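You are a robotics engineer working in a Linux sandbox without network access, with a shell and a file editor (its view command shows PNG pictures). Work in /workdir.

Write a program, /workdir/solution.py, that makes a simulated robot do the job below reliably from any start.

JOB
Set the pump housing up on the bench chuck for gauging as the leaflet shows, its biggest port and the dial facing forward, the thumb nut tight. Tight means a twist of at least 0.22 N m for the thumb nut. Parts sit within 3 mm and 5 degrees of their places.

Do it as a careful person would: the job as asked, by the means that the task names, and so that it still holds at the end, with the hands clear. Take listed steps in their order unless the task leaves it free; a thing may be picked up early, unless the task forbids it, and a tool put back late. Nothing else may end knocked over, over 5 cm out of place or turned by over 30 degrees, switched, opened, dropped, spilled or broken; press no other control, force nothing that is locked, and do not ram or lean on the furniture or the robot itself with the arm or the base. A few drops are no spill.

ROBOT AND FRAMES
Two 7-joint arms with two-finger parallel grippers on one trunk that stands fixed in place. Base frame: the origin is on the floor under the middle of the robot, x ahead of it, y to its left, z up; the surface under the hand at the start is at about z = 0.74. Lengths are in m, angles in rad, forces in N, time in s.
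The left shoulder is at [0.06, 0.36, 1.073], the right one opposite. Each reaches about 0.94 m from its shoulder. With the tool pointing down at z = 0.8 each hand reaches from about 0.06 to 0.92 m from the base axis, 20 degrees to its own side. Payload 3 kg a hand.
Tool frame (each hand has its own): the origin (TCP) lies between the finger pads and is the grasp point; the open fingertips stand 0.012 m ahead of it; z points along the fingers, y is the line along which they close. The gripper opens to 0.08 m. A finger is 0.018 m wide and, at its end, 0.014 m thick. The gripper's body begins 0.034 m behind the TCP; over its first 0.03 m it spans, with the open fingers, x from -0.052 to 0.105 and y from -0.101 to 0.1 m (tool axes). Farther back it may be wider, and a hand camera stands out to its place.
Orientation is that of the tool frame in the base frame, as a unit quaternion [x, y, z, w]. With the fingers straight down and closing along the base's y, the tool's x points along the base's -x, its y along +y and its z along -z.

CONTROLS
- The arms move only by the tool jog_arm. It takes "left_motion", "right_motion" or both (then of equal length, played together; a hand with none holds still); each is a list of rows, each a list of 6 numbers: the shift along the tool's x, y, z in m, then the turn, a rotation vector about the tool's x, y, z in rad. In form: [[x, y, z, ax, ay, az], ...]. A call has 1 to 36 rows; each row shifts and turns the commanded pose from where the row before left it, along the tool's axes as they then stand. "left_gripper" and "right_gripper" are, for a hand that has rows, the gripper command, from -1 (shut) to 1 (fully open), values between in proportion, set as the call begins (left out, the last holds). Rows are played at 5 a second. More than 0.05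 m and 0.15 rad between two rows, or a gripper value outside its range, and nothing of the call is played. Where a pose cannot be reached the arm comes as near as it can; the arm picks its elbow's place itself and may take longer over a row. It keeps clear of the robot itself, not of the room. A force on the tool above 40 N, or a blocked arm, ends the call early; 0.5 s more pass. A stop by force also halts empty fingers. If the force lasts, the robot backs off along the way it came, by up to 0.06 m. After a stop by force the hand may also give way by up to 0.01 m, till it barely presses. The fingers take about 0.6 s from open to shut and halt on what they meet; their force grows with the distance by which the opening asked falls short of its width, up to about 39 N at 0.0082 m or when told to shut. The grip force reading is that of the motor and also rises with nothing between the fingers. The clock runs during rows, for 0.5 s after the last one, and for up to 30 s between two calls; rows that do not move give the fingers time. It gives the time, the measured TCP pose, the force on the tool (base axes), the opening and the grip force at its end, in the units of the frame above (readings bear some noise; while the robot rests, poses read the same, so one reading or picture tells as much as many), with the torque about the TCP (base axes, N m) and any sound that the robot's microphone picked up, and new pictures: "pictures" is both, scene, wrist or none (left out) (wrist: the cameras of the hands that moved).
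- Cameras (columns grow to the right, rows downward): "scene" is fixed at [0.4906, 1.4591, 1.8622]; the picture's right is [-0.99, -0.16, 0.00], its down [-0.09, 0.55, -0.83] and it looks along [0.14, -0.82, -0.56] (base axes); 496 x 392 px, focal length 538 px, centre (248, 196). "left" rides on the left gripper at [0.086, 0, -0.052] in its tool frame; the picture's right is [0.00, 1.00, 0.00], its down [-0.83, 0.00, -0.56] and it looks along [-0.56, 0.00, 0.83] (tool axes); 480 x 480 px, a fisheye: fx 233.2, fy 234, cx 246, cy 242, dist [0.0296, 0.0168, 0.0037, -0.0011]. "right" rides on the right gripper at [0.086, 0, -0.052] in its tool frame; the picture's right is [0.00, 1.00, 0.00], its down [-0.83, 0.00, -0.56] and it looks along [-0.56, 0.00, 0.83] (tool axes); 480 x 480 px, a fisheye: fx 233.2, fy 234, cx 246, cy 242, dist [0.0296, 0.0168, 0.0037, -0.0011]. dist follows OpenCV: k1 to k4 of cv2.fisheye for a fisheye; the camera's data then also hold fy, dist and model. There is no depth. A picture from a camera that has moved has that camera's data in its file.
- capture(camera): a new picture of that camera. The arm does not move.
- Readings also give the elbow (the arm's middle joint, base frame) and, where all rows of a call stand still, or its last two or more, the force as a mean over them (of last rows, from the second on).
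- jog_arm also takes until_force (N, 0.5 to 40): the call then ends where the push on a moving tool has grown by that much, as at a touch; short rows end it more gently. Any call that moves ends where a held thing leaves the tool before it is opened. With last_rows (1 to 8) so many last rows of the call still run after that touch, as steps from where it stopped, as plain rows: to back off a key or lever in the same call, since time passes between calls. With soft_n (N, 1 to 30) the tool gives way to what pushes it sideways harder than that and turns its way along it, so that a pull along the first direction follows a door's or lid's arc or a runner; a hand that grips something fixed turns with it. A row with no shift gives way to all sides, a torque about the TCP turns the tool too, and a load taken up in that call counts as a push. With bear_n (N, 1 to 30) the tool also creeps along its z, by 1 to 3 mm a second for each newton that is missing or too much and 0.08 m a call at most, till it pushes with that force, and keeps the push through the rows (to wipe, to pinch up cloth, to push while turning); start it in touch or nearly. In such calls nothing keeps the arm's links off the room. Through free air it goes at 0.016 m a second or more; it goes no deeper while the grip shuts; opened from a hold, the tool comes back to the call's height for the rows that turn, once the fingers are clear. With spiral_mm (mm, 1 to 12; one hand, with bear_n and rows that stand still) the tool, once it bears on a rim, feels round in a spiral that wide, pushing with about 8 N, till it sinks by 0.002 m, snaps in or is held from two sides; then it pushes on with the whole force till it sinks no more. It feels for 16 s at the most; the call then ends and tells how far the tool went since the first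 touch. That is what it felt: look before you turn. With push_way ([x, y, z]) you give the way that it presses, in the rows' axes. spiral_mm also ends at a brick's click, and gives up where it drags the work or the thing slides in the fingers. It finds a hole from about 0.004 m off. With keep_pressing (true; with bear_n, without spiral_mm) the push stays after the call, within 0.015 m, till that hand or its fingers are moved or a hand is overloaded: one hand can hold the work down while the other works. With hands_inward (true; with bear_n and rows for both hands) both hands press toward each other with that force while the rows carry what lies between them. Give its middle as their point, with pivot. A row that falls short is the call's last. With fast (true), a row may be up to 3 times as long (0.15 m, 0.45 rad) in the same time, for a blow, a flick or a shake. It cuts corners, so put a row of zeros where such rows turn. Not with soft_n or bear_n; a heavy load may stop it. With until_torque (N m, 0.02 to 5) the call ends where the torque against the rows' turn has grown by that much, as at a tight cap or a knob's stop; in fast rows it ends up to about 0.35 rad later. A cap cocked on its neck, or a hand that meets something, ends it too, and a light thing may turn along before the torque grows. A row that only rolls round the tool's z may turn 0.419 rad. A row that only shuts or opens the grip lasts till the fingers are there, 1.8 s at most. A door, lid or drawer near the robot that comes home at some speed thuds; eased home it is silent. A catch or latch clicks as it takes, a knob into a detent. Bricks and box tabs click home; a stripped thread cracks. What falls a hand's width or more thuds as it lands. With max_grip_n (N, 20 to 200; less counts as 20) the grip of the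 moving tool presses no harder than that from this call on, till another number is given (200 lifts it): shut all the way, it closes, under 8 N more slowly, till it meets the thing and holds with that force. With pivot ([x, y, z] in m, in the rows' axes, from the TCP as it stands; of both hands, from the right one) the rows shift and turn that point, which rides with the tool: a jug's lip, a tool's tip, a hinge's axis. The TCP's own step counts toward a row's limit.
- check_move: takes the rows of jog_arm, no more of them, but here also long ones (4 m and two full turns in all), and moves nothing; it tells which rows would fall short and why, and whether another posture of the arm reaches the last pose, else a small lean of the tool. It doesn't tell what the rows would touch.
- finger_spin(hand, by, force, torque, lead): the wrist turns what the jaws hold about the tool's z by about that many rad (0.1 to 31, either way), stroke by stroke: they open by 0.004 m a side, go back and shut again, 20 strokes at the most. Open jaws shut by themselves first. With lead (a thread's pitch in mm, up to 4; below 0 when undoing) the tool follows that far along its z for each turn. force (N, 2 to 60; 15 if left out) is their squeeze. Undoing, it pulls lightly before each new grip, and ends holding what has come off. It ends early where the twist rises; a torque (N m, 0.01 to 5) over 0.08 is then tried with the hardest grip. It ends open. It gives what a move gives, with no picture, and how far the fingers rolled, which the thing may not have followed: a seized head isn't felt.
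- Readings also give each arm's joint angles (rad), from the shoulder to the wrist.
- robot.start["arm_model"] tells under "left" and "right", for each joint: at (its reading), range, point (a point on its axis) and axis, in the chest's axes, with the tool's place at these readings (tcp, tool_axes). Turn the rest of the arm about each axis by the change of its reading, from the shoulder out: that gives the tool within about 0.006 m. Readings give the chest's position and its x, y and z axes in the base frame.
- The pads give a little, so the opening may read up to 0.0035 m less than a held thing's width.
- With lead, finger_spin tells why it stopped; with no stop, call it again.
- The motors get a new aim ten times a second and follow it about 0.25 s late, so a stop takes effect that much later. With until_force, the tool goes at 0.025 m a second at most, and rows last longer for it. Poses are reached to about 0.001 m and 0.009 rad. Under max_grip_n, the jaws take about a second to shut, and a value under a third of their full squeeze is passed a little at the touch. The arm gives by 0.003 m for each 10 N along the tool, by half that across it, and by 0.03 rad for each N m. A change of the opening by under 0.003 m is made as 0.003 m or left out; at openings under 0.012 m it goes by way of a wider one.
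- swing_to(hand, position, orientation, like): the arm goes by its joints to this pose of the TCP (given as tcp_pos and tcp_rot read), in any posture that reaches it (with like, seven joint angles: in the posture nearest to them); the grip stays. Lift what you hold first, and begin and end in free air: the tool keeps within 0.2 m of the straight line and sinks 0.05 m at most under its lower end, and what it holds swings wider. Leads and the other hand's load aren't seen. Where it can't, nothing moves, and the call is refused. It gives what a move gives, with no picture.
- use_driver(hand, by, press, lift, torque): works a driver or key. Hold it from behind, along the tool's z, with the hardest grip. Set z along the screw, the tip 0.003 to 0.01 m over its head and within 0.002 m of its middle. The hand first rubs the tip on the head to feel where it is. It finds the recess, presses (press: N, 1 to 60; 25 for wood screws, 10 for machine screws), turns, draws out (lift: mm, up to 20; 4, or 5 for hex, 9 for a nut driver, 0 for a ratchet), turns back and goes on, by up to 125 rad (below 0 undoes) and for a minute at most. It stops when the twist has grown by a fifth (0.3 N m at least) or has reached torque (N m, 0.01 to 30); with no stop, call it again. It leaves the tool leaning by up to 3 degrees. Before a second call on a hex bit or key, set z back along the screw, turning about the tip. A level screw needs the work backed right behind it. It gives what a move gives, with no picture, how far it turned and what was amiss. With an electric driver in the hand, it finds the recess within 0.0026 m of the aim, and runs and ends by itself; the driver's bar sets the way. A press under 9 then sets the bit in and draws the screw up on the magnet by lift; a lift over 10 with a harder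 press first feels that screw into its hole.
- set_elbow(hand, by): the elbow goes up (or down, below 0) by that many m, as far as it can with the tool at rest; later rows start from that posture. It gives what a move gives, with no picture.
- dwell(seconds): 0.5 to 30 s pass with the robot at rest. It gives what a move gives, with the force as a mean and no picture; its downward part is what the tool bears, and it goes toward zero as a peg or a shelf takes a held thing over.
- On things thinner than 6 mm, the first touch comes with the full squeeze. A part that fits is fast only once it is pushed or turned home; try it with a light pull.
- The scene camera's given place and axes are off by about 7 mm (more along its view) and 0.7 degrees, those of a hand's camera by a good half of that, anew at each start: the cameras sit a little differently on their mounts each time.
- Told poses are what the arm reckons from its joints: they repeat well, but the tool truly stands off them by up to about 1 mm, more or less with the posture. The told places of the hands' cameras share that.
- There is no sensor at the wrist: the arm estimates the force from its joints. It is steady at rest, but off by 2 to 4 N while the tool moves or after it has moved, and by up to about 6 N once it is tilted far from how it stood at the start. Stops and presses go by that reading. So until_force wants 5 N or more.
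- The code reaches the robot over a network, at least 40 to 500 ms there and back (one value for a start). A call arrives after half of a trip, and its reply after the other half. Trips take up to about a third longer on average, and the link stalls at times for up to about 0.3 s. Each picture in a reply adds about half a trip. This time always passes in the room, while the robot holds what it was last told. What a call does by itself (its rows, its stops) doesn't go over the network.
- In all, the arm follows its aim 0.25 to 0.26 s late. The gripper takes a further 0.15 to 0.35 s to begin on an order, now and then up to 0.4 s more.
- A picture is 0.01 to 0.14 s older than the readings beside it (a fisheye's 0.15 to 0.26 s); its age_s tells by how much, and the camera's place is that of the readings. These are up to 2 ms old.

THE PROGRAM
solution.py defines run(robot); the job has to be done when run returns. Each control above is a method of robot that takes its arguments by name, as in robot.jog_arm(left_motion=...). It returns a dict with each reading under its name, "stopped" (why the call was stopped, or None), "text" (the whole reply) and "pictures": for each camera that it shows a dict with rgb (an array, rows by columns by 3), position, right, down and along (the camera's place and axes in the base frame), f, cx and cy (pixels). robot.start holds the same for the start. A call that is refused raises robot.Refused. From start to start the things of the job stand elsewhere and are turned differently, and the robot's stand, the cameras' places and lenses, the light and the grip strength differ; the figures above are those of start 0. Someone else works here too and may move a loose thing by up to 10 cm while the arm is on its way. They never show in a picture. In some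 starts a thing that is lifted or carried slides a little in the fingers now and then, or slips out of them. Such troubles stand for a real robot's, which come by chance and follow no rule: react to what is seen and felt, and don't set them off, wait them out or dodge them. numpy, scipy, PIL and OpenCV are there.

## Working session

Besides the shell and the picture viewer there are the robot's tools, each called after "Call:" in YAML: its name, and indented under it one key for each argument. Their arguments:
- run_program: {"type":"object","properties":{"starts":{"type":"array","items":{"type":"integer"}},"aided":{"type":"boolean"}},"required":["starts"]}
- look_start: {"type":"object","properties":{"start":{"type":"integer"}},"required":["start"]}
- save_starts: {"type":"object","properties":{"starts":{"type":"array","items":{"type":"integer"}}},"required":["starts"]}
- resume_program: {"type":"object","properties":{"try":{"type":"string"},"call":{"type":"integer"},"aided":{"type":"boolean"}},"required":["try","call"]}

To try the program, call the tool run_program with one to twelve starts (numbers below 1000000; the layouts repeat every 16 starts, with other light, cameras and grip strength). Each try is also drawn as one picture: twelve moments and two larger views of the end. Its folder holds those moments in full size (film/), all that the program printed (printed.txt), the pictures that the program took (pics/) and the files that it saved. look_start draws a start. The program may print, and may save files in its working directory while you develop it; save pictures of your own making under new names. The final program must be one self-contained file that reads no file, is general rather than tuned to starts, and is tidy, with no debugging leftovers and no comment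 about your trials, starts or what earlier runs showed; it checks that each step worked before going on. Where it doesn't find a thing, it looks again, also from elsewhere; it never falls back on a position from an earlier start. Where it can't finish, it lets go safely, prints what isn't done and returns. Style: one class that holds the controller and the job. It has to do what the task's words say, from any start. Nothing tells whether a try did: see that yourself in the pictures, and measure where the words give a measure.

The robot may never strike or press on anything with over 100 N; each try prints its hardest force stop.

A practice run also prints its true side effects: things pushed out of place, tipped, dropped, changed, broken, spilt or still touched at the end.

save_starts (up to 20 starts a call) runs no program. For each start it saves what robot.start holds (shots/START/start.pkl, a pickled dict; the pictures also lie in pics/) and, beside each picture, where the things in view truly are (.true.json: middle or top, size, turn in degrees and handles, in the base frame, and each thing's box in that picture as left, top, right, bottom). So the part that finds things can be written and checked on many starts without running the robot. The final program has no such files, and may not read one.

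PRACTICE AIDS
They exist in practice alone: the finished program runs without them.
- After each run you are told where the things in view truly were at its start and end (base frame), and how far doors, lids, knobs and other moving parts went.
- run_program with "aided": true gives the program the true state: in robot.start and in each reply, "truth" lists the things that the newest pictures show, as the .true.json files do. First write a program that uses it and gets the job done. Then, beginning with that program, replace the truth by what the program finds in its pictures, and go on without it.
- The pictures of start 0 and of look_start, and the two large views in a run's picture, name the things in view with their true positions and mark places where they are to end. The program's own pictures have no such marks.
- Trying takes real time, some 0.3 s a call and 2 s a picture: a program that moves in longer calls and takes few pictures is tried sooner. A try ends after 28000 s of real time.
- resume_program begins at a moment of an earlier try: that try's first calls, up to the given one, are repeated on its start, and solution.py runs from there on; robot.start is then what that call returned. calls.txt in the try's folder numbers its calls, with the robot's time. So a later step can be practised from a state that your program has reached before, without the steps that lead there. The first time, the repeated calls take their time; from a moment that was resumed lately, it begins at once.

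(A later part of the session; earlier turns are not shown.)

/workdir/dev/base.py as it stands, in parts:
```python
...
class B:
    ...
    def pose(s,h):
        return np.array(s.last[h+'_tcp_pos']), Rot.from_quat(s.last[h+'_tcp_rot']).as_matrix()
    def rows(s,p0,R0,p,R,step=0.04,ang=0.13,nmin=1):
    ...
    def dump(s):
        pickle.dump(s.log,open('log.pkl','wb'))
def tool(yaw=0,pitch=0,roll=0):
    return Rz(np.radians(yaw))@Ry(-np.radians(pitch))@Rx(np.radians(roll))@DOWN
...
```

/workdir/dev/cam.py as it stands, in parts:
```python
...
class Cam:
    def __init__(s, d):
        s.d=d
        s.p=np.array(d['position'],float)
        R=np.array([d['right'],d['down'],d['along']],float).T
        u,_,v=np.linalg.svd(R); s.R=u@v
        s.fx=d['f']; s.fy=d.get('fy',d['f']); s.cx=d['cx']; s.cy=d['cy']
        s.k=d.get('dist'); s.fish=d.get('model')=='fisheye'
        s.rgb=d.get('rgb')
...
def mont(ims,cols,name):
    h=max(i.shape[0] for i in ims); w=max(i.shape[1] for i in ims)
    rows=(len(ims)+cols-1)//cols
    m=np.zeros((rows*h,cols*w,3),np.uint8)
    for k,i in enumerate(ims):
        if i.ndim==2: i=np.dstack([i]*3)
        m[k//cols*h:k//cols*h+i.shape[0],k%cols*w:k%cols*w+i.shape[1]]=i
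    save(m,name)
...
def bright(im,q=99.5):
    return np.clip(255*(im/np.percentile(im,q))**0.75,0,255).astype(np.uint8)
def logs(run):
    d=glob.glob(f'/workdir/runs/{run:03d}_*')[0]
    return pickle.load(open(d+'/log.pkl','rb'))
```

View /workdir/pics/a.png

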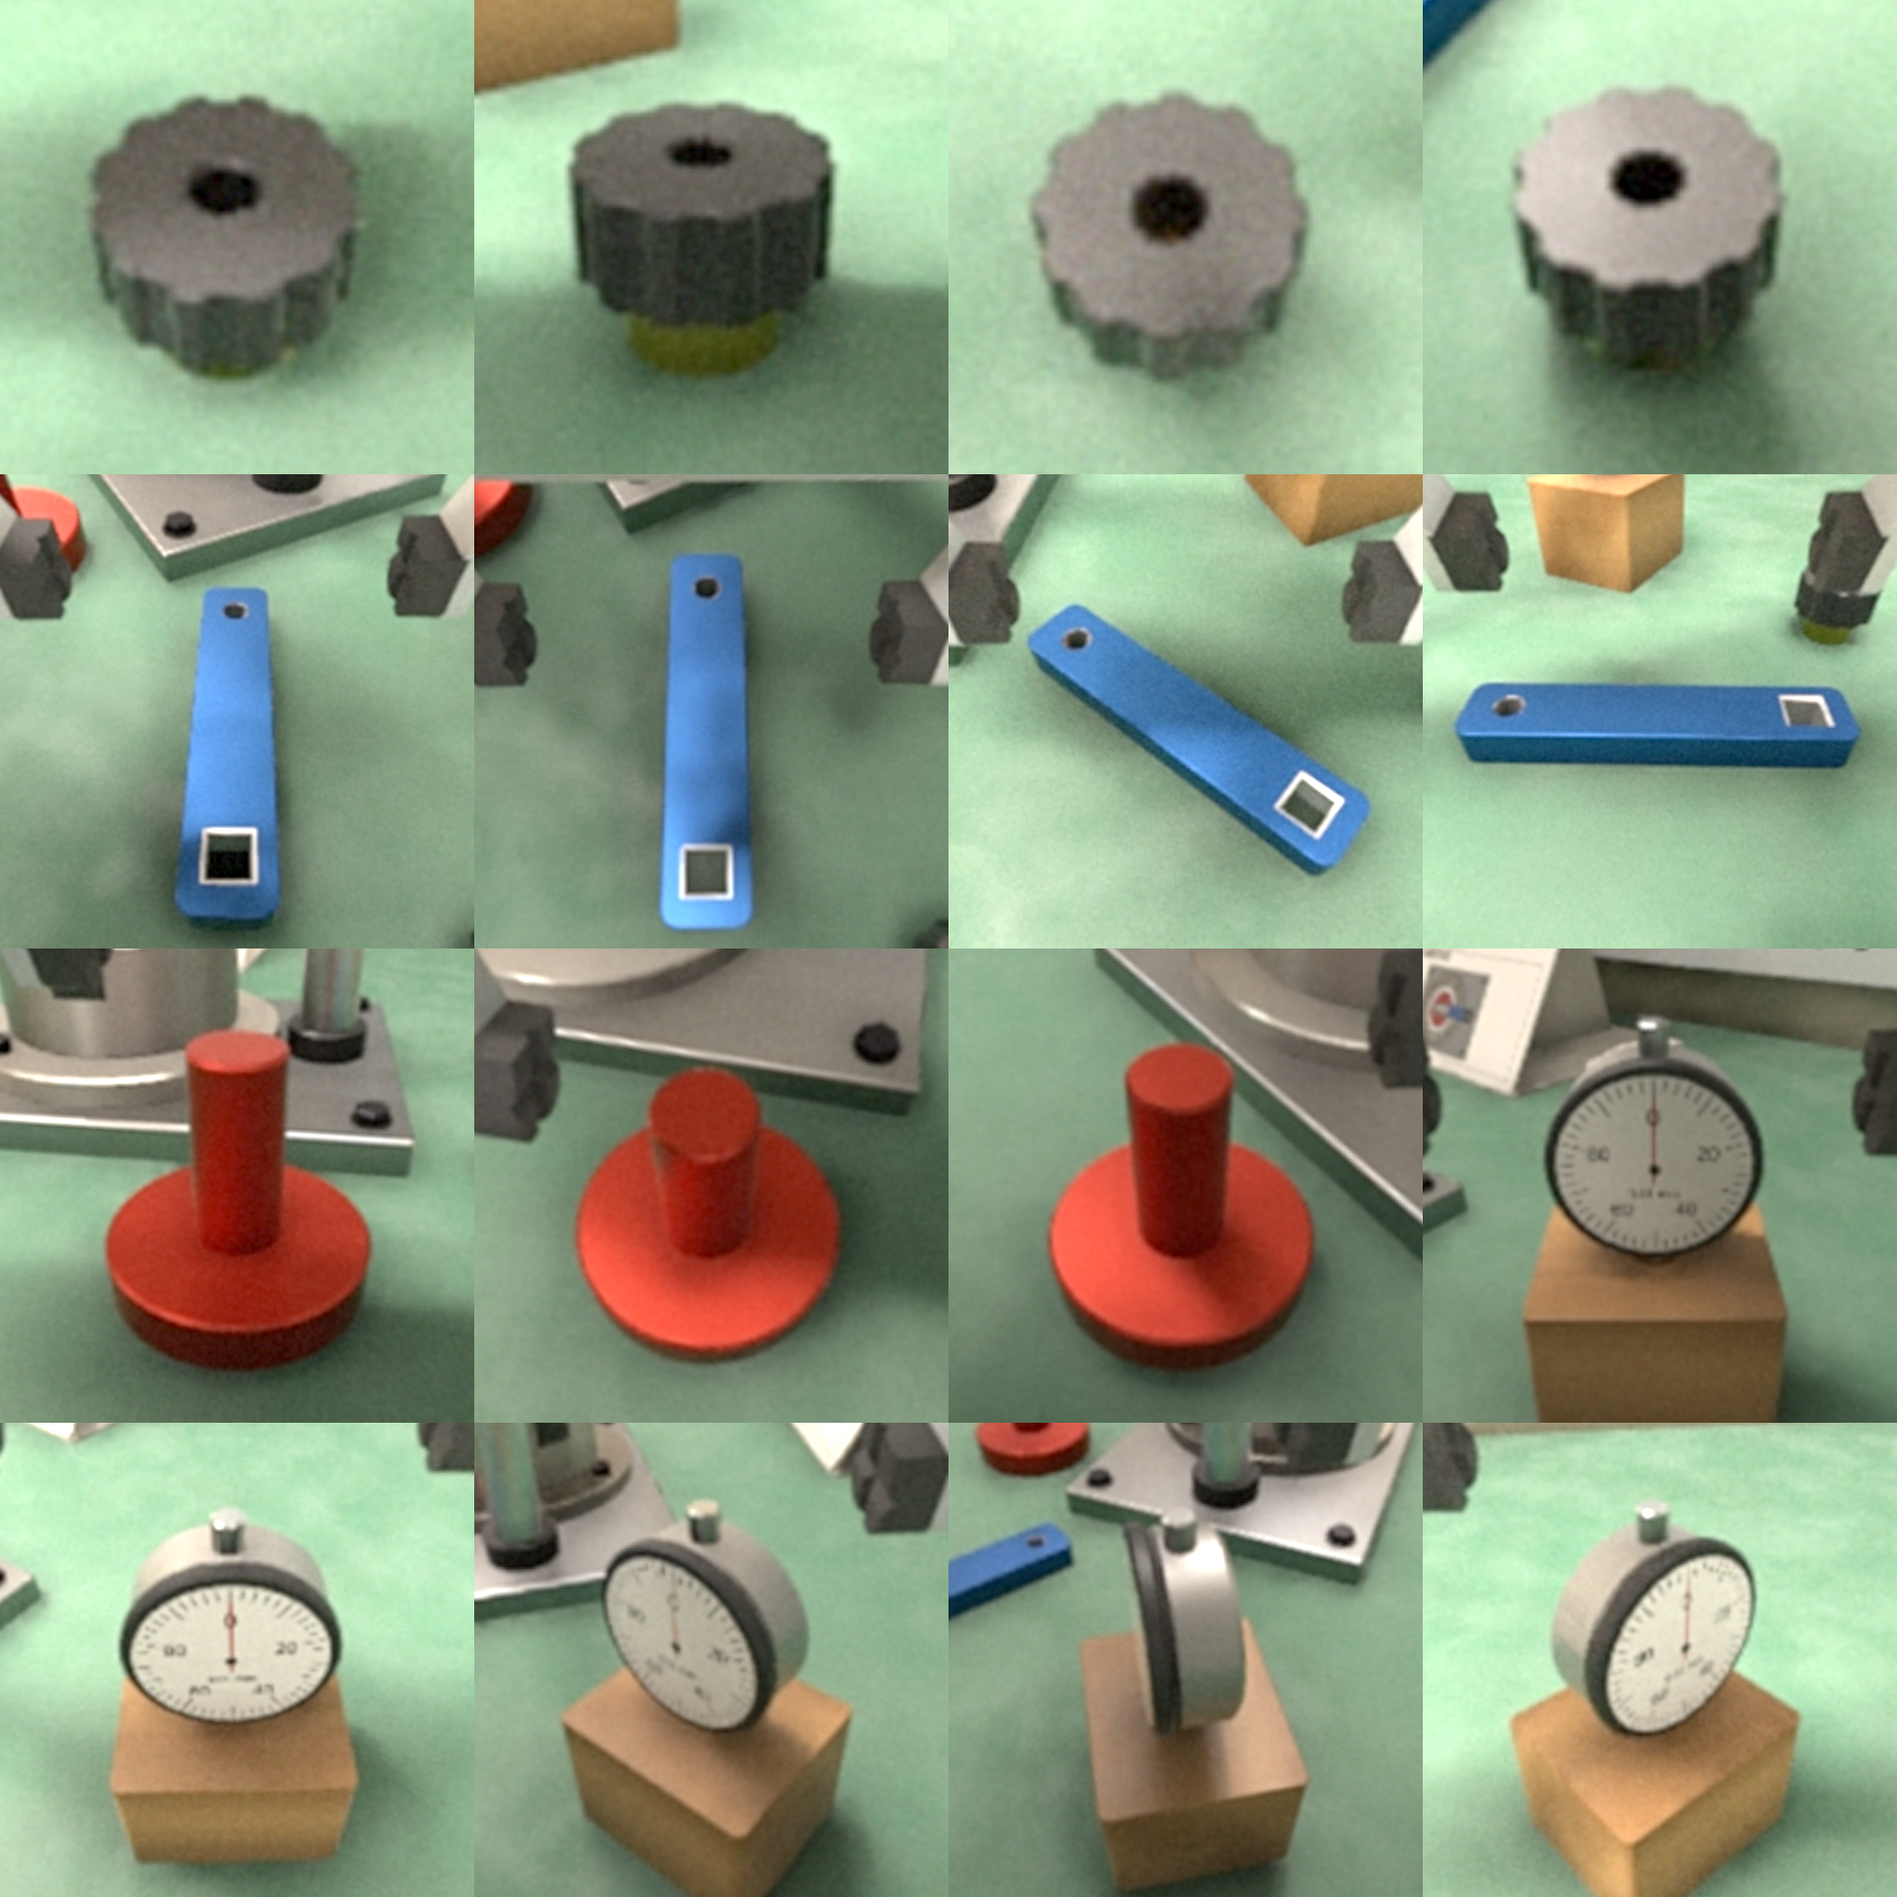

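View /workdir/pics/b.png

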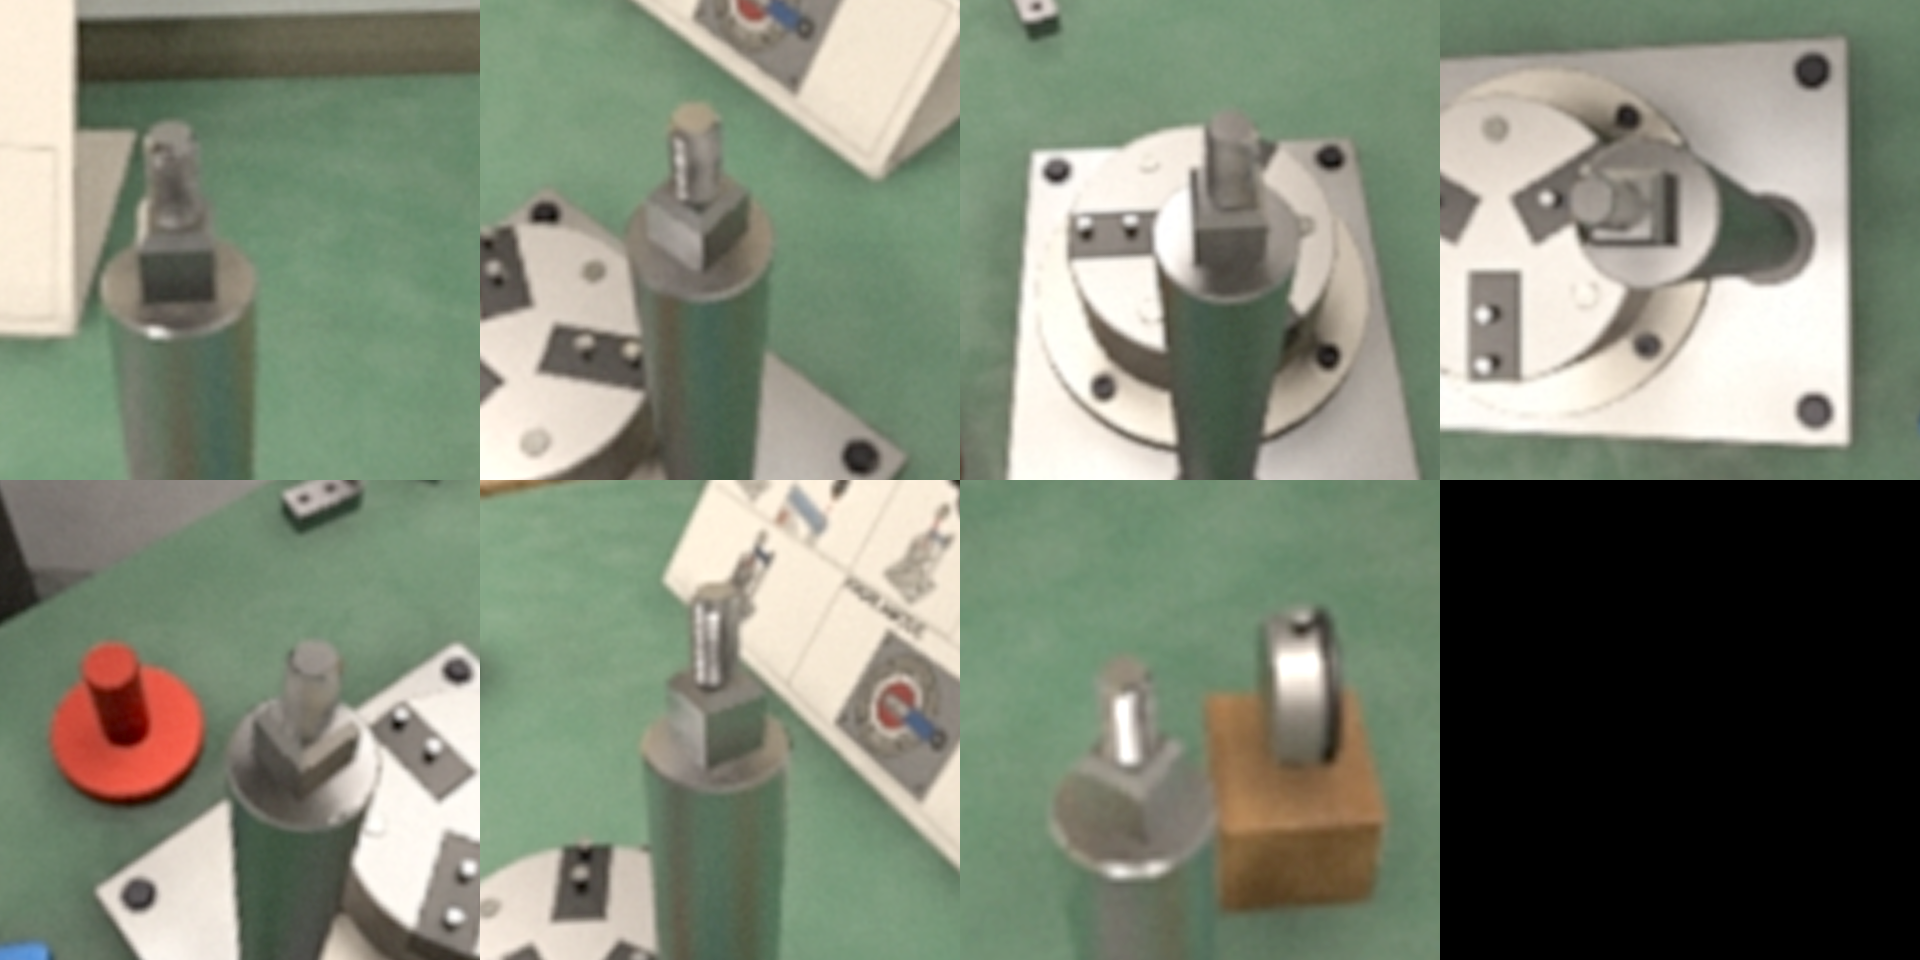

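```bash
cd /workdir/dev; cat > edge.py <<'EOF'
import numpy as np, cv2, pickle, glob
from types import SimpleNamespace as NS
from scipy.spatial.transform import Rotation as Rot
from cam import save, mont, bright, logs
np.set_printoptions(suppress=True,precision=4,linewidth=200)
def frame(p=(0,0,0),R=None):
    T=np.eye(4); T[:3,3]=p
    if R is not None: T[:3,:3]=R
    return T
def turn(*v): return Rot.from_rotvec(v).as_matrix()
def twist(v): return frame(v[:3],turn(*v[3:]))
def untwist(T): return np.r_[T[:3,3],Rot.from_matrix(T[:3,:3]).as_rotvec()]
def inv(T): return frame(-T[:3,:3].T@T[:3,3],T[:3,:3].T)
def app(T,P): return np.asarray(P)@T[:3,:3].T+T[:3,3]
def flat(x,y,z,deg): return frame((x,y,z),turn(0,0,np.radians(deg)))
def mkview(pic,hand=None,read=None):
    R=np.array([pic['right'],pic['down'],pic['along']],float).T
    u,_,v=np.linalg.svd(R)
    w=NS(hand=hand,told=frame(pic['position'],u@v),f=np.array([pic['f'],pic.get('fy',pic['f'])]),c=np.array([pic['cx'],pic['cy']],float),k=pic.get('dist'),rgb=pic['rgb'])
    w.img=cv2.GaussianBlur(pic['rgb'].astype(np.float32),(0,0),0.6)
    if read is not None:
        w.tool=frame(read[hand+'_tcp_pos'],Rot.from_quat(read[hand+'_tcp_rot']).as_matrix()); w.width=read[hand+'_width']
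    return w
def project(w,q):
    r=np.hypot(q[...,0],q[...,1])+1e-12
    t=np.arctan2(r,q[...,2]); t2=t*t; k=w.k
    s=t*(1+t2*(k[0]+t2*(k[1]+t2*(k[2]+t2*k[3]))))/r
    return w.c+w.f*q[...,:2]*s[...,None]
def sample(img,uv):
    sh=uv.shape[:-1]; uv=uv.reshape(-1,sh[-1],2).astype(np.float32)
    return cv2.remap(img,uv[...,0],uv[...,1],cv2.INTER_CUBIC,borderMode=cv2.BORDER_REPLICATE).reshape(sh+img.shape[2:])
# edges: rows of (P3, D3, dark3, tag)
class Model:
    def __init__(s): s.E=[]; s.solids=[]; s.cyl=[]; s.tags=[]
    def add(s,P,D,dark,tag):
        s.E.append(np.c_[P,D,dark]); s.tags+= [tag]*len(P)
    def line(s,a,b,n,dark=(0,0,0),tag='',trim=0.1):
        a,b=np.array(a,float),np.array(b,float); t=np.linspace(trim,1-trim,n)[:,None]
        s.add(a+t*(b-a),np.tile((b-a)/np.linalg.norm(b-a),(n,1)),np.tile(dark,(n,1)),tag)
    def circle(s,c,r,n,pol=0,tag='',a0=0,a1=360,T=None):
        a=np.radians(a0+(np.arange(n)+0.5)/n*(a1-a0)); o=np.c_[np.cos(a),np.sin(a),0*a]; d=np.c_[-o[:,1],o[:,0],0*a]
        if T is not None: o=o@T.T; d=d@T.T
        s.add(np.array(c)+r*o,d,pol*o,tag)
    def poly(s,xy,z,n,pol=0,tag='',skip=(),trim=0.1):
        for i in range(len(xy)):
            if i in skip: continue
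            a,b=np.r_[xy[i],z],np.r_[xy[(i+1)%len(xy)],z]; d=(b-a)/np.linalg.norm(b-a)
            s.line(a,b,n[i] if np.ndim(n) else n,pol*np.array([d[1],-d[0],0]),tag,trim)
    def prism(s,xy,z0,z1,T=None):
        xy=np.array(xy,float); d=np.roll(xy,-1,0)-xy; n=np.c_[d[:,1],-d[:,0]]; n/=np.linalg.norm(n,axis=1)[:,None]
        A=np.r_[np.c_[n,0*n[:,0],(n*xy).sum(1)],[[0,0,1,z1],[0,0,-1,-z0]]]
        if T is not None:
            A[:,:3]=A[:,:3]@T[:3,:3].T; A[:,3]+=A[:,:3]@T[:3,3]
        s.solids.append(A)
    def round(s,x,y,r,z0,z1,T=None):
        a=np.arange(20)*np.pi/10; s.prism(np.c_[x+r*np.cos(a),y+r*np.sin(a)],z0,z1,T)
    def sil(s,a,b,r,n,tag=''): s.cyl.append((np.array(a,float),np.array(b,float),r,n,tag))
    def edges(s,eye):
        E=list(s.E); tags=list(s.tags)
        for a,b,r,n,tag in s.cyl:
            d=(b-a)/np.linalg.norm(b-a); v=eye-a; v=v-d*(v@d); L=np.linalg.norm(v); v=v/L; c=min(r/L,0.99)
            for sg in (1,-1):
                o=r*(c*v+sg*np.sqrt(1-c*c)*np.cross(d,v)); t=np.linspace(0,1,n)[:,None]
                E.append(np.c_[a+o+t*(b-a),np.tile(d,(n,1)),np.zeros((n,3))]); tags+=[tag]*n
        return np.concatenate(E),np.array(tags)
def rect(x0,x1,y0,y1): return np.array([[x0,y0],[x1,y0],[x1,y1],[x0,y1]],float)
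def hidden(solids,P,eye,grow=-0.0003):
    out=np.zeros(len(P),bool); D=eye-P
    for A in solids:
        num=A[:,3]+grow-P@A[:,:3].T; den=D@A[:,:3].T
        den=np.where(abs(den)<1e-12,1e-12,den); t=num/den
        lo=np.maximum(np.where(den<0,t,-1e9).max(1),0); hi=np.minimum(np.where(den>0,t,1e9).min(1),1)
        out|=lo<hi
    return out
HAND=Model(); HAND.prism(rect(-0.033,0.033,-0.11,0.11),-0.12,-0.032)
def fingers(width):
    m=Model()
    for sg in (1,-1):
        a,b=sorted((sg*(width/2),sg*(width/2+0.015)))
        m.prism(rect(-0.0095,0.0095,a,b),-0.009,0.012)
        a,b=sorted((sg*(width/2+0.006),sg*(width/2+0.027)))
        m.prism(rect(-0.011,0.011,a,b),-0.04,-0.007)
    return m.solids+HAND.solids
def measure(w,Tc,model,T,reach,Ttool=None,others=(),own=True):
    """Tc camera pose, T model pose; returns idx, normal, target offset, weight"""
    M=inv(Tc)@T; eye=inv(M)[:3,3]
    E,tags=model.edges(eye); P=E[:,:3]
    ok=~hidden(model.solids,P,eye)
    if Ttool is not None:
        X=inv(Ttool)@T
        ok&=~hidden(fingers(w.width),app(X,P),app(X,eye),0.0015)
    for m,To in others:
        X=inv(To)@T; ok&=~hidden(m.solids,app(X,P),app(X,eye),0.001)
    uv=project(w,app(M,P)); t=project(w,app(M,P+1e-4*E[:,3:6]))-uv
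    L=np.linalg.norm(t,axis=1); t/=L[:,None]+1e-12; n=np.c_[-t[:,1],t[:,0]]
    pol=np.sign(((project(w,app(M,P+1e-4*E[:,6:9]))-uv)*n).sum(1).round(9))
    ok&=(np.linalg.norm(uv-w.c,axis=1)<255)&(uv.min(1)>5)&(uv.max(1)<474)
    idx=np.nonzero(ok)[0]; uv,t,n,pol=uv[idx],t[idx],n[idx],pol[idx]
    if len(idx)==0: return None
    s=np.arange(-reach-1,reach+1.01,0.5)
    prof=sum(sample(w.img,uv[:,None]+s[None,:,None]*n[:,None]+k*t[:,None]) for k in (-1,0,1))/3
    g=prof[:,2:]-prof[:,:-2]; lvl=prof.mean((1,2))[:,None]+15
    mag=np.linalg.norm(g,axis=2)/1.732/lvl
    mag=np.where((pol[:,None]==0)|(g.sum(2)*pol[:,None]<0),mag,0)
    s=s[1:-1]
    pk=(mag[:,1:-1]>=mag[:,:-2])&(mag[:,1:-1]>mag[:,2:])
    sc=np.where(pk,mag[:,1:-1]*np.exp(-0.5*(s[1:-1]/(0.7*reach))**2),0)
    j=sc.argmax(1)+1; i=np.arange(len(j)); a,b,c=mag[i,j-1],mag[i,j],mag[i,j+1]
    off=s[j]+0.25*(a-c)/np.minimum(a-2*b+c,-1e-9)
    wt=np.where(sc.max(1)>0,np.clip((b-0.015)/0.06,0,1),0)
    off=np.where(wt>0,off,0)
    return NS(idx=idx,n=n,uv=uv,goal=(uv*n).sum(1)+off,wt=wt,off=off,tags=tags[idx])
def resid(w,Tc,model,T,m):
    M=inv(Tc)@T; E,_=model.edges(inv(M)[:3,3])
    return (project(w,app(M,E[m.idx,:3]))*m.n).sum(1)-m.goal
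def overlay(w,ms,scale=4,pad=12,size=None):
    uv=np.concatenate([m.uv for m in ms]); lo=np.maximum(uv.min(0)-pad,0).astype(int); hi=np.minimum(uv.max(0)+pad,480).astype(int)
    if size: scale=size/max(hi-lo)
    im=cv2.resize(bright(w.rgb[lo[1]:hi[1],lo[0]:hi[0]]),None,fx=scale,fy=scale,interpolation=cv2.INTER_CUBIC)
    for m in ms:
        for p,n,o,k in zip(m.uv,m.n,m.off,m.wt):
            a=(p-lo+0.5)*scale-0.5; b=(p+n*o-lo+0.5)*scale-0.5
            if k>0: cv2.line(im,tuple((a*16).astype(int)),tuple((b*16).astype(int)),(255,255,0),1,cv2.LINE_AA,4)
            cv2.circle(im,tuple((a*16).astype(int)),22,(255,0,255) if k>0.3 else (0,255,255),-1,cv2.LINE_AA,4)
    return im
def bundle(par,free,items,sched,verbose=True):
    """items(par)-> list of (view,Tc,model,T,Ttool). par: dict of floats"""
    for reach,sig in sched:
        it=items(par); ms=[measure(w,Tc,mo,T,reach,Tt) for w,Tc,mo,T,Tt in it]
        keep=[i for i,m in enumerate(ms) if m is not None]
        def f(p):
            it=items(p); return np.concatenate([resid(*it[i][:4],ms[i]) for i in keep])
        wt=np.concatenate([ms[i].wt for i in keep])
        r0=f(par); J=[]
        for k in free:
            p=dict(par); p[k]+=1e-5; J.append((f(p)-r0)/1e-5)
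        J=np.array(J).T; d=np.zeros(len(free))
        pri=np.array([1/free[k]**2 for k in free])
        for _ in range(6):
            r=r0+J@d; ww=wt/(1+(r/sig)**2)
            H=J.T@(J*ww[:,None])+np.diag(pri)
            d=np.linalg.solve(H,-J.T@(ww*r0))
        for k,x in zip(free,d): par[k]+=x
        r=r0+J@d
    sd=np.sqrt(np.diag(np.linalg.inv(H)))*0.5
    if verbose:
        print('n',len(r),'median |r|',np.median(abs(r[wt>0.3])).round(3))
        print('  '.join(f'{k}={par[k]*1e3:.2f}({s*1e3:.2f})' for k,s in zip(free,sd)))
    it=items(par); return it,[measure(w,Tc,mo,T,2.5,Tt) for w,Tc,mo,T,Tt in it]
def tagstats(ms):
    ms=[m for m in ms if m is not None]
    t=np.concatenate([m.tags for m in ms]); o=np.concatenate([m.off for m in ms]); w=np.concatenate([m.wt for m in ms])
    for k in sorted(set(t)):
        s=t==k; g=s&(w>0.3)
        print('   %-10s n=%4d found=%.2f med|off|=%.2f  in0.7=%.2f'%(k,s.sum(),g.sum()/s.sum(),np.median(abs(o[g])) if g.any() else 0,(g&(abs(o)<0.7)).sum()/s.sum()))
def views(run):
    out=[]
    for e in logs(run):
        w=mkview(e['pic'],e['hand'],e['read']); w.tag=e['tag']; w.truth=e.get('truth'); out.append(w)
    return out
def six(p,k): return twist(np.array([p[k+a] for a in ('x','y','z','a','b','c')]))
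def add6(par,k,v=(0,)*6):
    for a,x in zip('xyzabc',v): par[k+a]=x
def free6(k,sp=0.01,sr=0.03): return {k+a:(sp if a in 'xyz' else sr) for a in 'xyzabc'}
EOF
cat > g1.py <<'EOF'
from edge import *
V=views(4)
def chuck(p):
    m=Model(); zt=p['zt']
    for k in range(3):
        R=turn(0,0,np.pi+k*2*np.pi/3)[:2,:2]
        xy=rect(p['mi'],0.053,-p['mw'],p['mw'])@R.T
        m.poly(xy,zt,[10,1,10,6],-1,'master',skip=(1,))
        c=-R@[p['sr'],0]; m.circle([*c,zt],p['ss'],8,0,'screw')
        for r in (0.027,0.045):
            c=R@[r,0]; m.round(*c,0.0035,zt,zt+0.01)
    m.circle([0,0,zt],p['br'],48,0,'body')
    m.circle([0,0,p['fz']],p['fr'],48,0,'flange')
    m.round(0,0,p['br'],0,zt); m.round(0,0,p['fr'],0,p['fz'])
    xy=rect(-p['px'],p['px'],-p['py0'],p['py1'])
    m.poly(xy,p['pz'],16,0,'plate'); m.prism(xy,0,p['pz'])
    m.poly(xy,0,16,0,'foot')
    m.round(0,-0.1,0.0135,0,0.23); m.round(0,-0.1,0.018,0,0.035)
    return m
par=dict(zt=0.075,mi=0.014,mw=0.01,sr=0.039,ss=0.004,br=0.055,fz=0.028,fr=0.075,px=0.08,py0=0.122,py1=0.085,pz=0.016)
add6(par,'L'); add6(par,'R'); add6(par,'C',(0.753,0.015,0.74,0,0,0))
use=[5,6,7,8,9,10,12,13,14]
def items(p):
    m=chuck(p)
    return [(V[i],V[i].told@six(p,'L'),m,six(p,'C'),V[i].tool) for i in use]
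if __name__=='__main__':
    it,ms=bundle(par,{'Cx':.01,'Cy':.01,'Cc':.05},items,[(10,4),(8,3)])
    it,ms=bundle(par,{**free6('L'),'Cx':.01,'Cy':.01,'Cz':.01,'Cc':.05},items,[(8,3),(6,2),(5,2)])
    mont([overlay(i[0],[m],size=640) for i,m in zip(it,ms)],3,'a')
EOF
python3 g1.py
```

```text
n 2055 median |r| 2.953
Cx=754.50(0.02)  Cy=20.07(0.02)  Cc=-25.23(0.47)
n 2075 median |r| 1.556
Lx=0.69(0.07)  Ly=-3.13(0.12)  Lz=5.16(0.10)  La=-26.31(0.44)  Lb=-0.46(0.45)  Lc=11.89(0.59)  Cx=759.02(0.03)  Cy=20.37(0.02)  Cz=733.22(0.12)  Cc=-22.53(0.76)
```

View /workdir/pics/a.png

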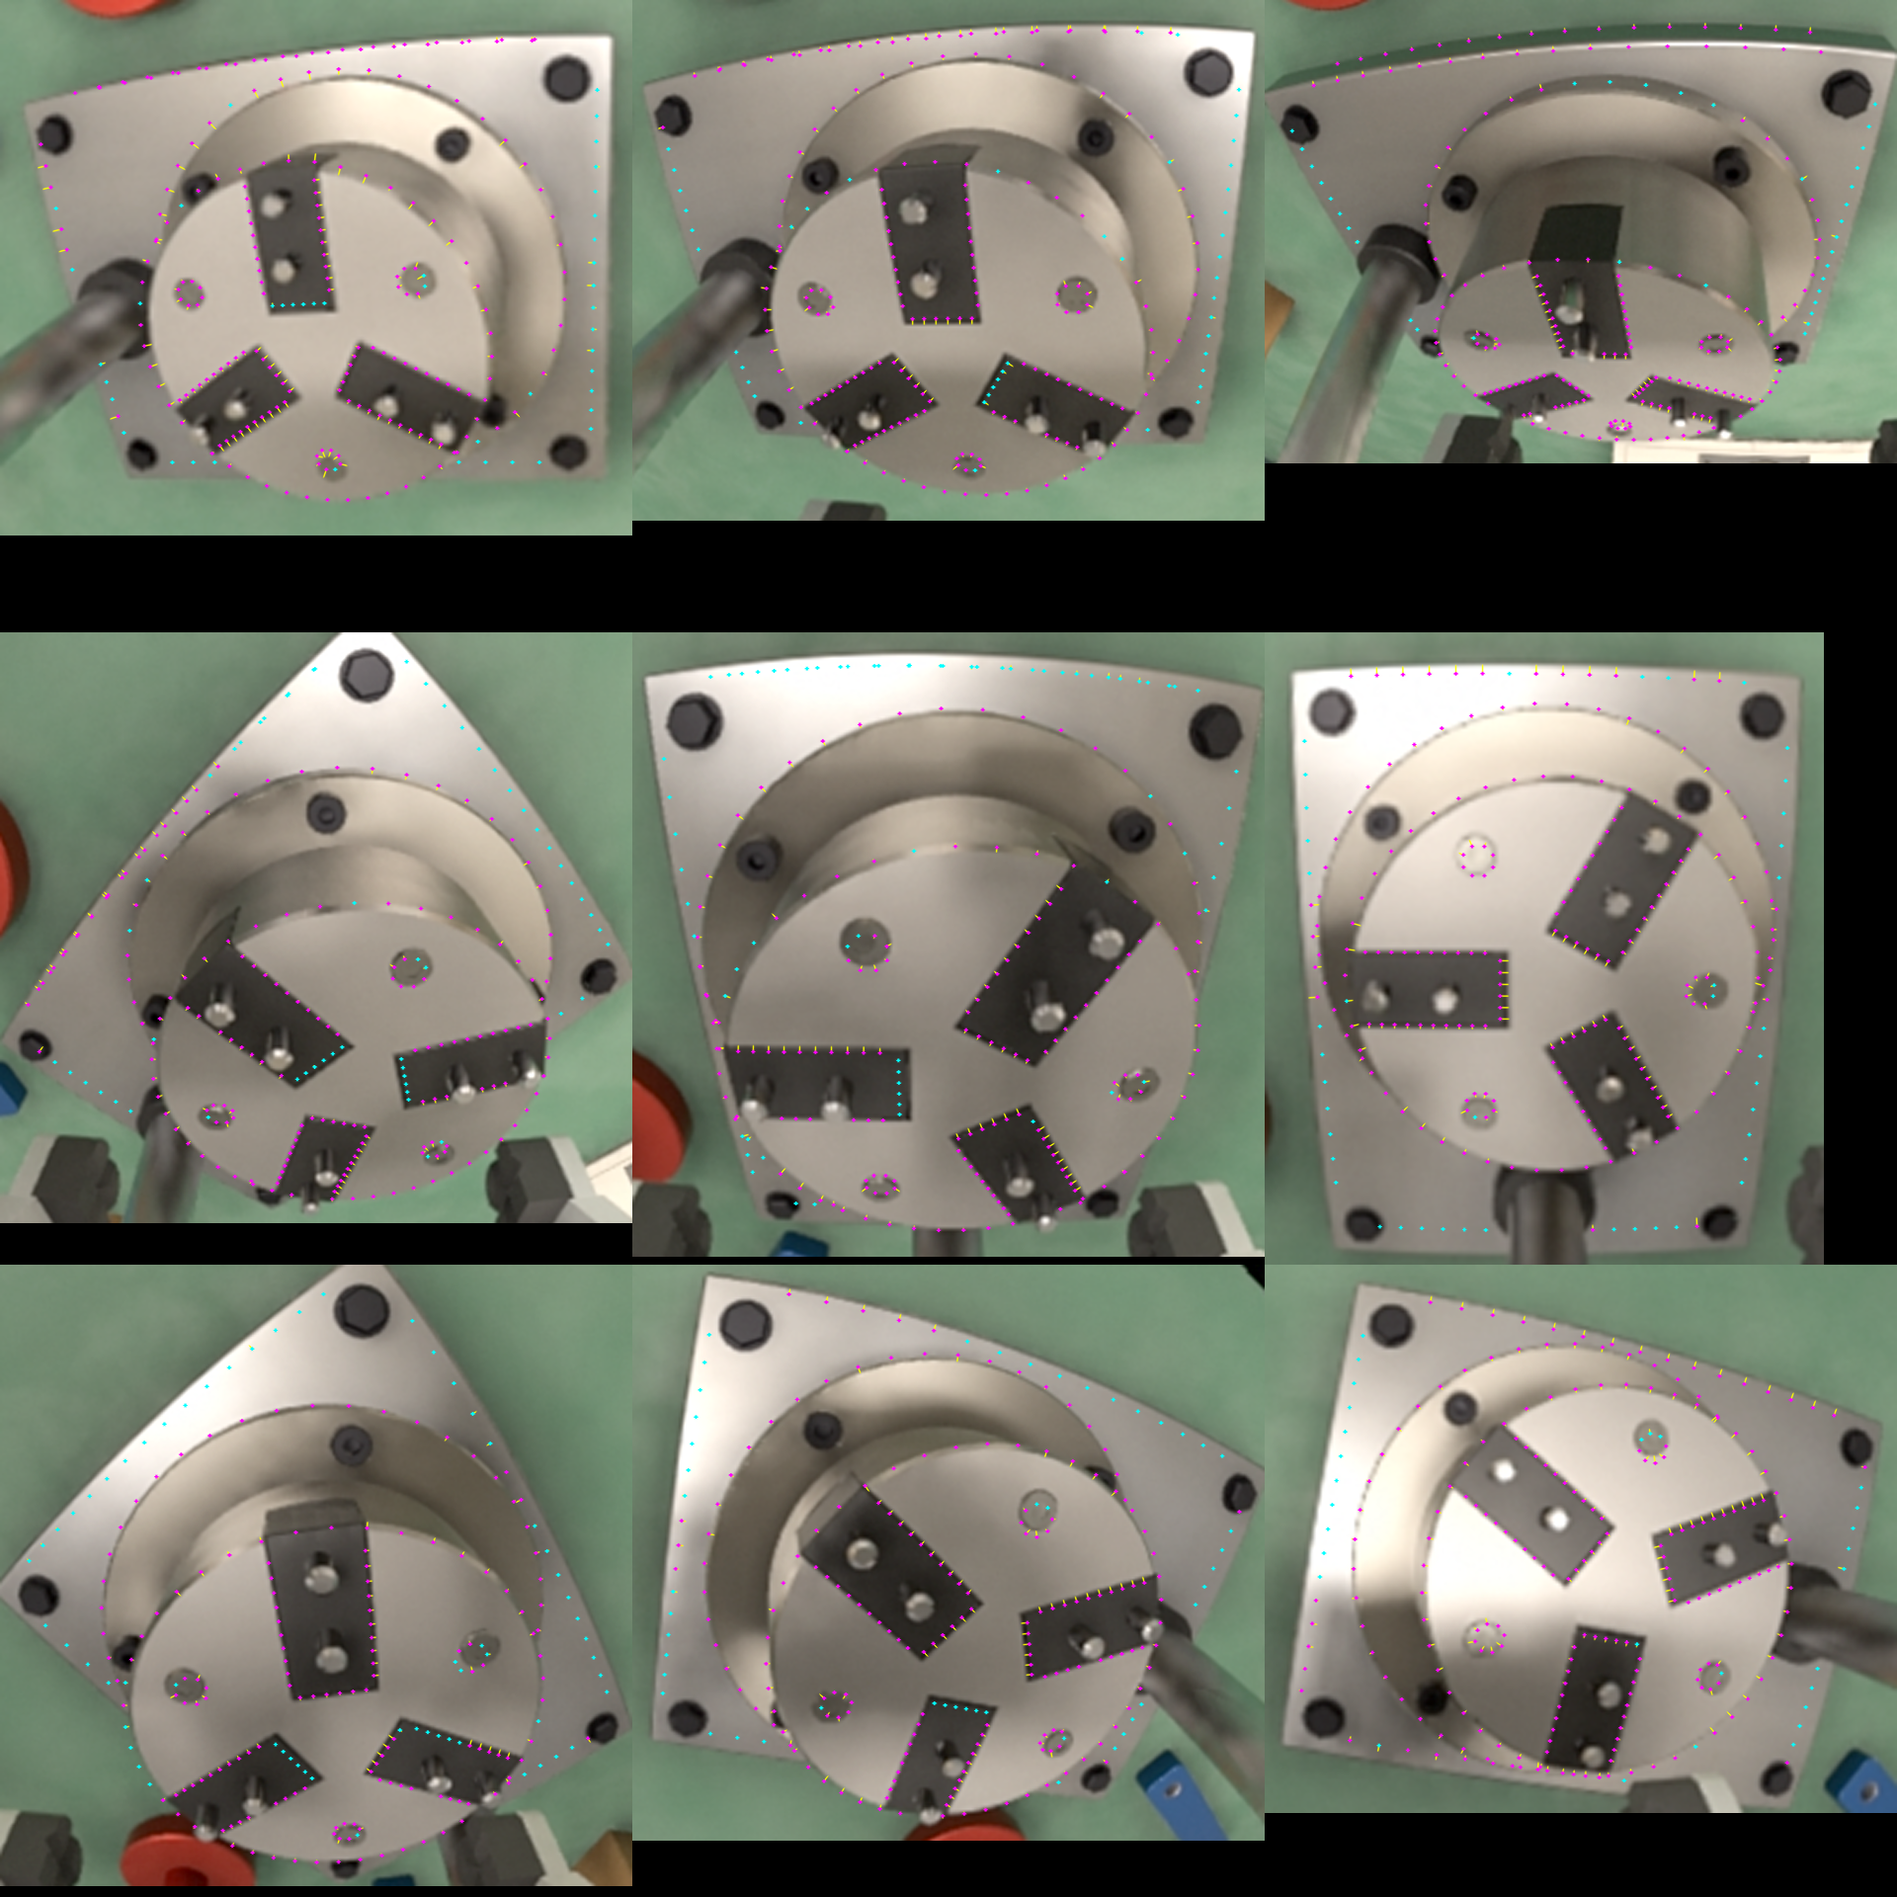

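```bash
cd /workdir/dev; cat > g2.py <<'EOF'
from g1 import *
par.update(zt=0.069,mi=0.012,px=0.085,py0=0.135,py1=0.09,pz=0.012,fz=0.022,Cx=0.759,Cy=0.0204,Cc=-0.022,Ly=-0.003,Lz=0.004,La=-0.02)
G=dict(zt=.01,mi=.01,mw=.01,sr=.01,ss=.01,br=.01,fz=.01,fr=.01,px=.01,py0=.01,py1=.01,pz=.01)
it,ms=bundle(par,{**free6('L'),'Cx':.01,'Cy':.01,'Cc':.05,**G},items,[(8,3),(6,2),(5,2),(4,1),(3,1),(3,.7),(2.5,.5)])
tagstats(ms)
mont([overlay(i[0],[m],size=640) for i,m in zip(it,ms)],3,'a')
pickle.dump(par,open('par.pkl','wb'))
# per view pose residual
for i in use:
    p=dict(par)
    bundle(p,free6('C'),lambda q:[(V[i],V[i].told@six(q,'L'),chuck(q),six(q,'C'),V[i].tool)],[(3,1),(2.5,.5),(2,.5)],False)
    print(i,np.array([p['C'+a]-par['C'+a] for a in 'xyzabc'])*[1e3,1e3,1e3,57.3,57.3,57.3])
# tool based
N={h:np.mean([untwist(inv(w.tool)@w.told) for w in V if w.hand==h],0) for h in('left','right')}
def items2(p):
    m=chuck(p)
    return [(V[i],V[i].tool@twist(N['left'])@six(p,'L'),m,six(p,'C'),V[i].tool) for i in use]
it,ms=bundle(par,{**free6('L'),'Cx':.01,'Cy':.01,'Cc':.05,**G},items2,[(4,1),(3,1),(3,.7),(2.5,.5)])
tagstats(ms)
EOF
python3 g2.py
```

```text
n 2084 median |r| 0.192
Lx=0.10(0.06)  Ly=2.95(0.12)  Lz=1.78(0.13)  La=0.14(0.44)  Lb=5.66(0.36)  Lc=-9.40(0.53)  Cx=760.34(0.03)  Cy=20.32(0.03)  Cc=4.92(0.66)  zt=71.77(0.11)  mi=12.15(0.03)  mw=10.64(0.02)  sr=40.97(0.05)  ss=5.05(0.03)  br=53.31(0.04)  fz=27.30(0.16)  fr=74.27(0.06)  px=83.78(0.06)  py0=128.82(0.17)  py1=89.26(0.07)  pz=13.80(0.14)
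   body       n= 412 found=0.96 med|off|=0.27  in0.7=0.77
   flange     n= 271 found=0.97 med|off|=0.57  in0.7=0.58
   foot       n=  48 found=1.00 med|off|=0.16  in0.7=0.67
   master     n= 682 found=1.00 med|off|=0.13  in0.7=1.00
   plate      n= 455 found=1.00 med|off|=0.20  in0.7=0.92
   screw      n= 216 found=1.00 med|off|=0.23  in0.7=0.91
5 [ 0.1351  0.1474 -0.0491 -0.051  -0.1045  0.069 ]
6 [-0.0314 -0.1854 -0.1524 -0.0986  0.0482 -0.0364]
7 [-0.6912 -0.3438  0.2478 -0.2329  0.4134 -0.25  ]
8 [-0.055  -0.0487  0.0062 -0.039   0.1092 -0.0788]
9 [-0.2067  0.0109 -0.168   0.0752  0.154  -0.0241]
10 [ 0.049   0.0239 -0.1603 -0.0163  0.0918 -0.0449]
12 [-0.1954 -0.1839 -0.1107  0.0416  0.09    0.0123]
13 [-0.0272  0.1014  0.0591  0.0679  0.1099  0.003 ]
14 [-0.1897  0.0666  0.148  -0.0852  0.1049 -0.0451]
n 2080 median |r| 0.177
Lx=0.32(0.06)  Ly=3.42(0.12)  Lz=0.71(0.13)  La=-2.31(0.44)  Lb=3.26(0.37)  Lc=-4.65(0.53)  Cx=760.08(0.03)  Cy=20.08(0.03)  Cc=-0.66(0.66)  zt=73.27(0.11)  mi=12.15(0.03)  mw=10.64(0.02)  sr=41.00(0.05)  ss=5.05(0.03)  br=53.35(0.04)  fz=28.78(0.16)  fr=74.19(0.06)  px=83.65(0.06)  py0=129.40(0.18)  py1=89.00(0.07)  pz=15.38(0.15)
   body       n= 410 found=0.96 med|off|=0.24  in0.7=0.79
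   flange     n= 271 found=0.96 med|off|=0.57  in0.7=0.59
   foot       n=  48 found=1.00 med|off|=0.23  in0.7=0.79
   master     n= 681 found=1.00 med|off|=0.09  in0.7=1.00
   plate      n= 453 found=1.00 med|off|=0.18  in0.7=0.89
   screw      n= 216 found=1.00 med|off|=0.23  in0.7=0.94
```

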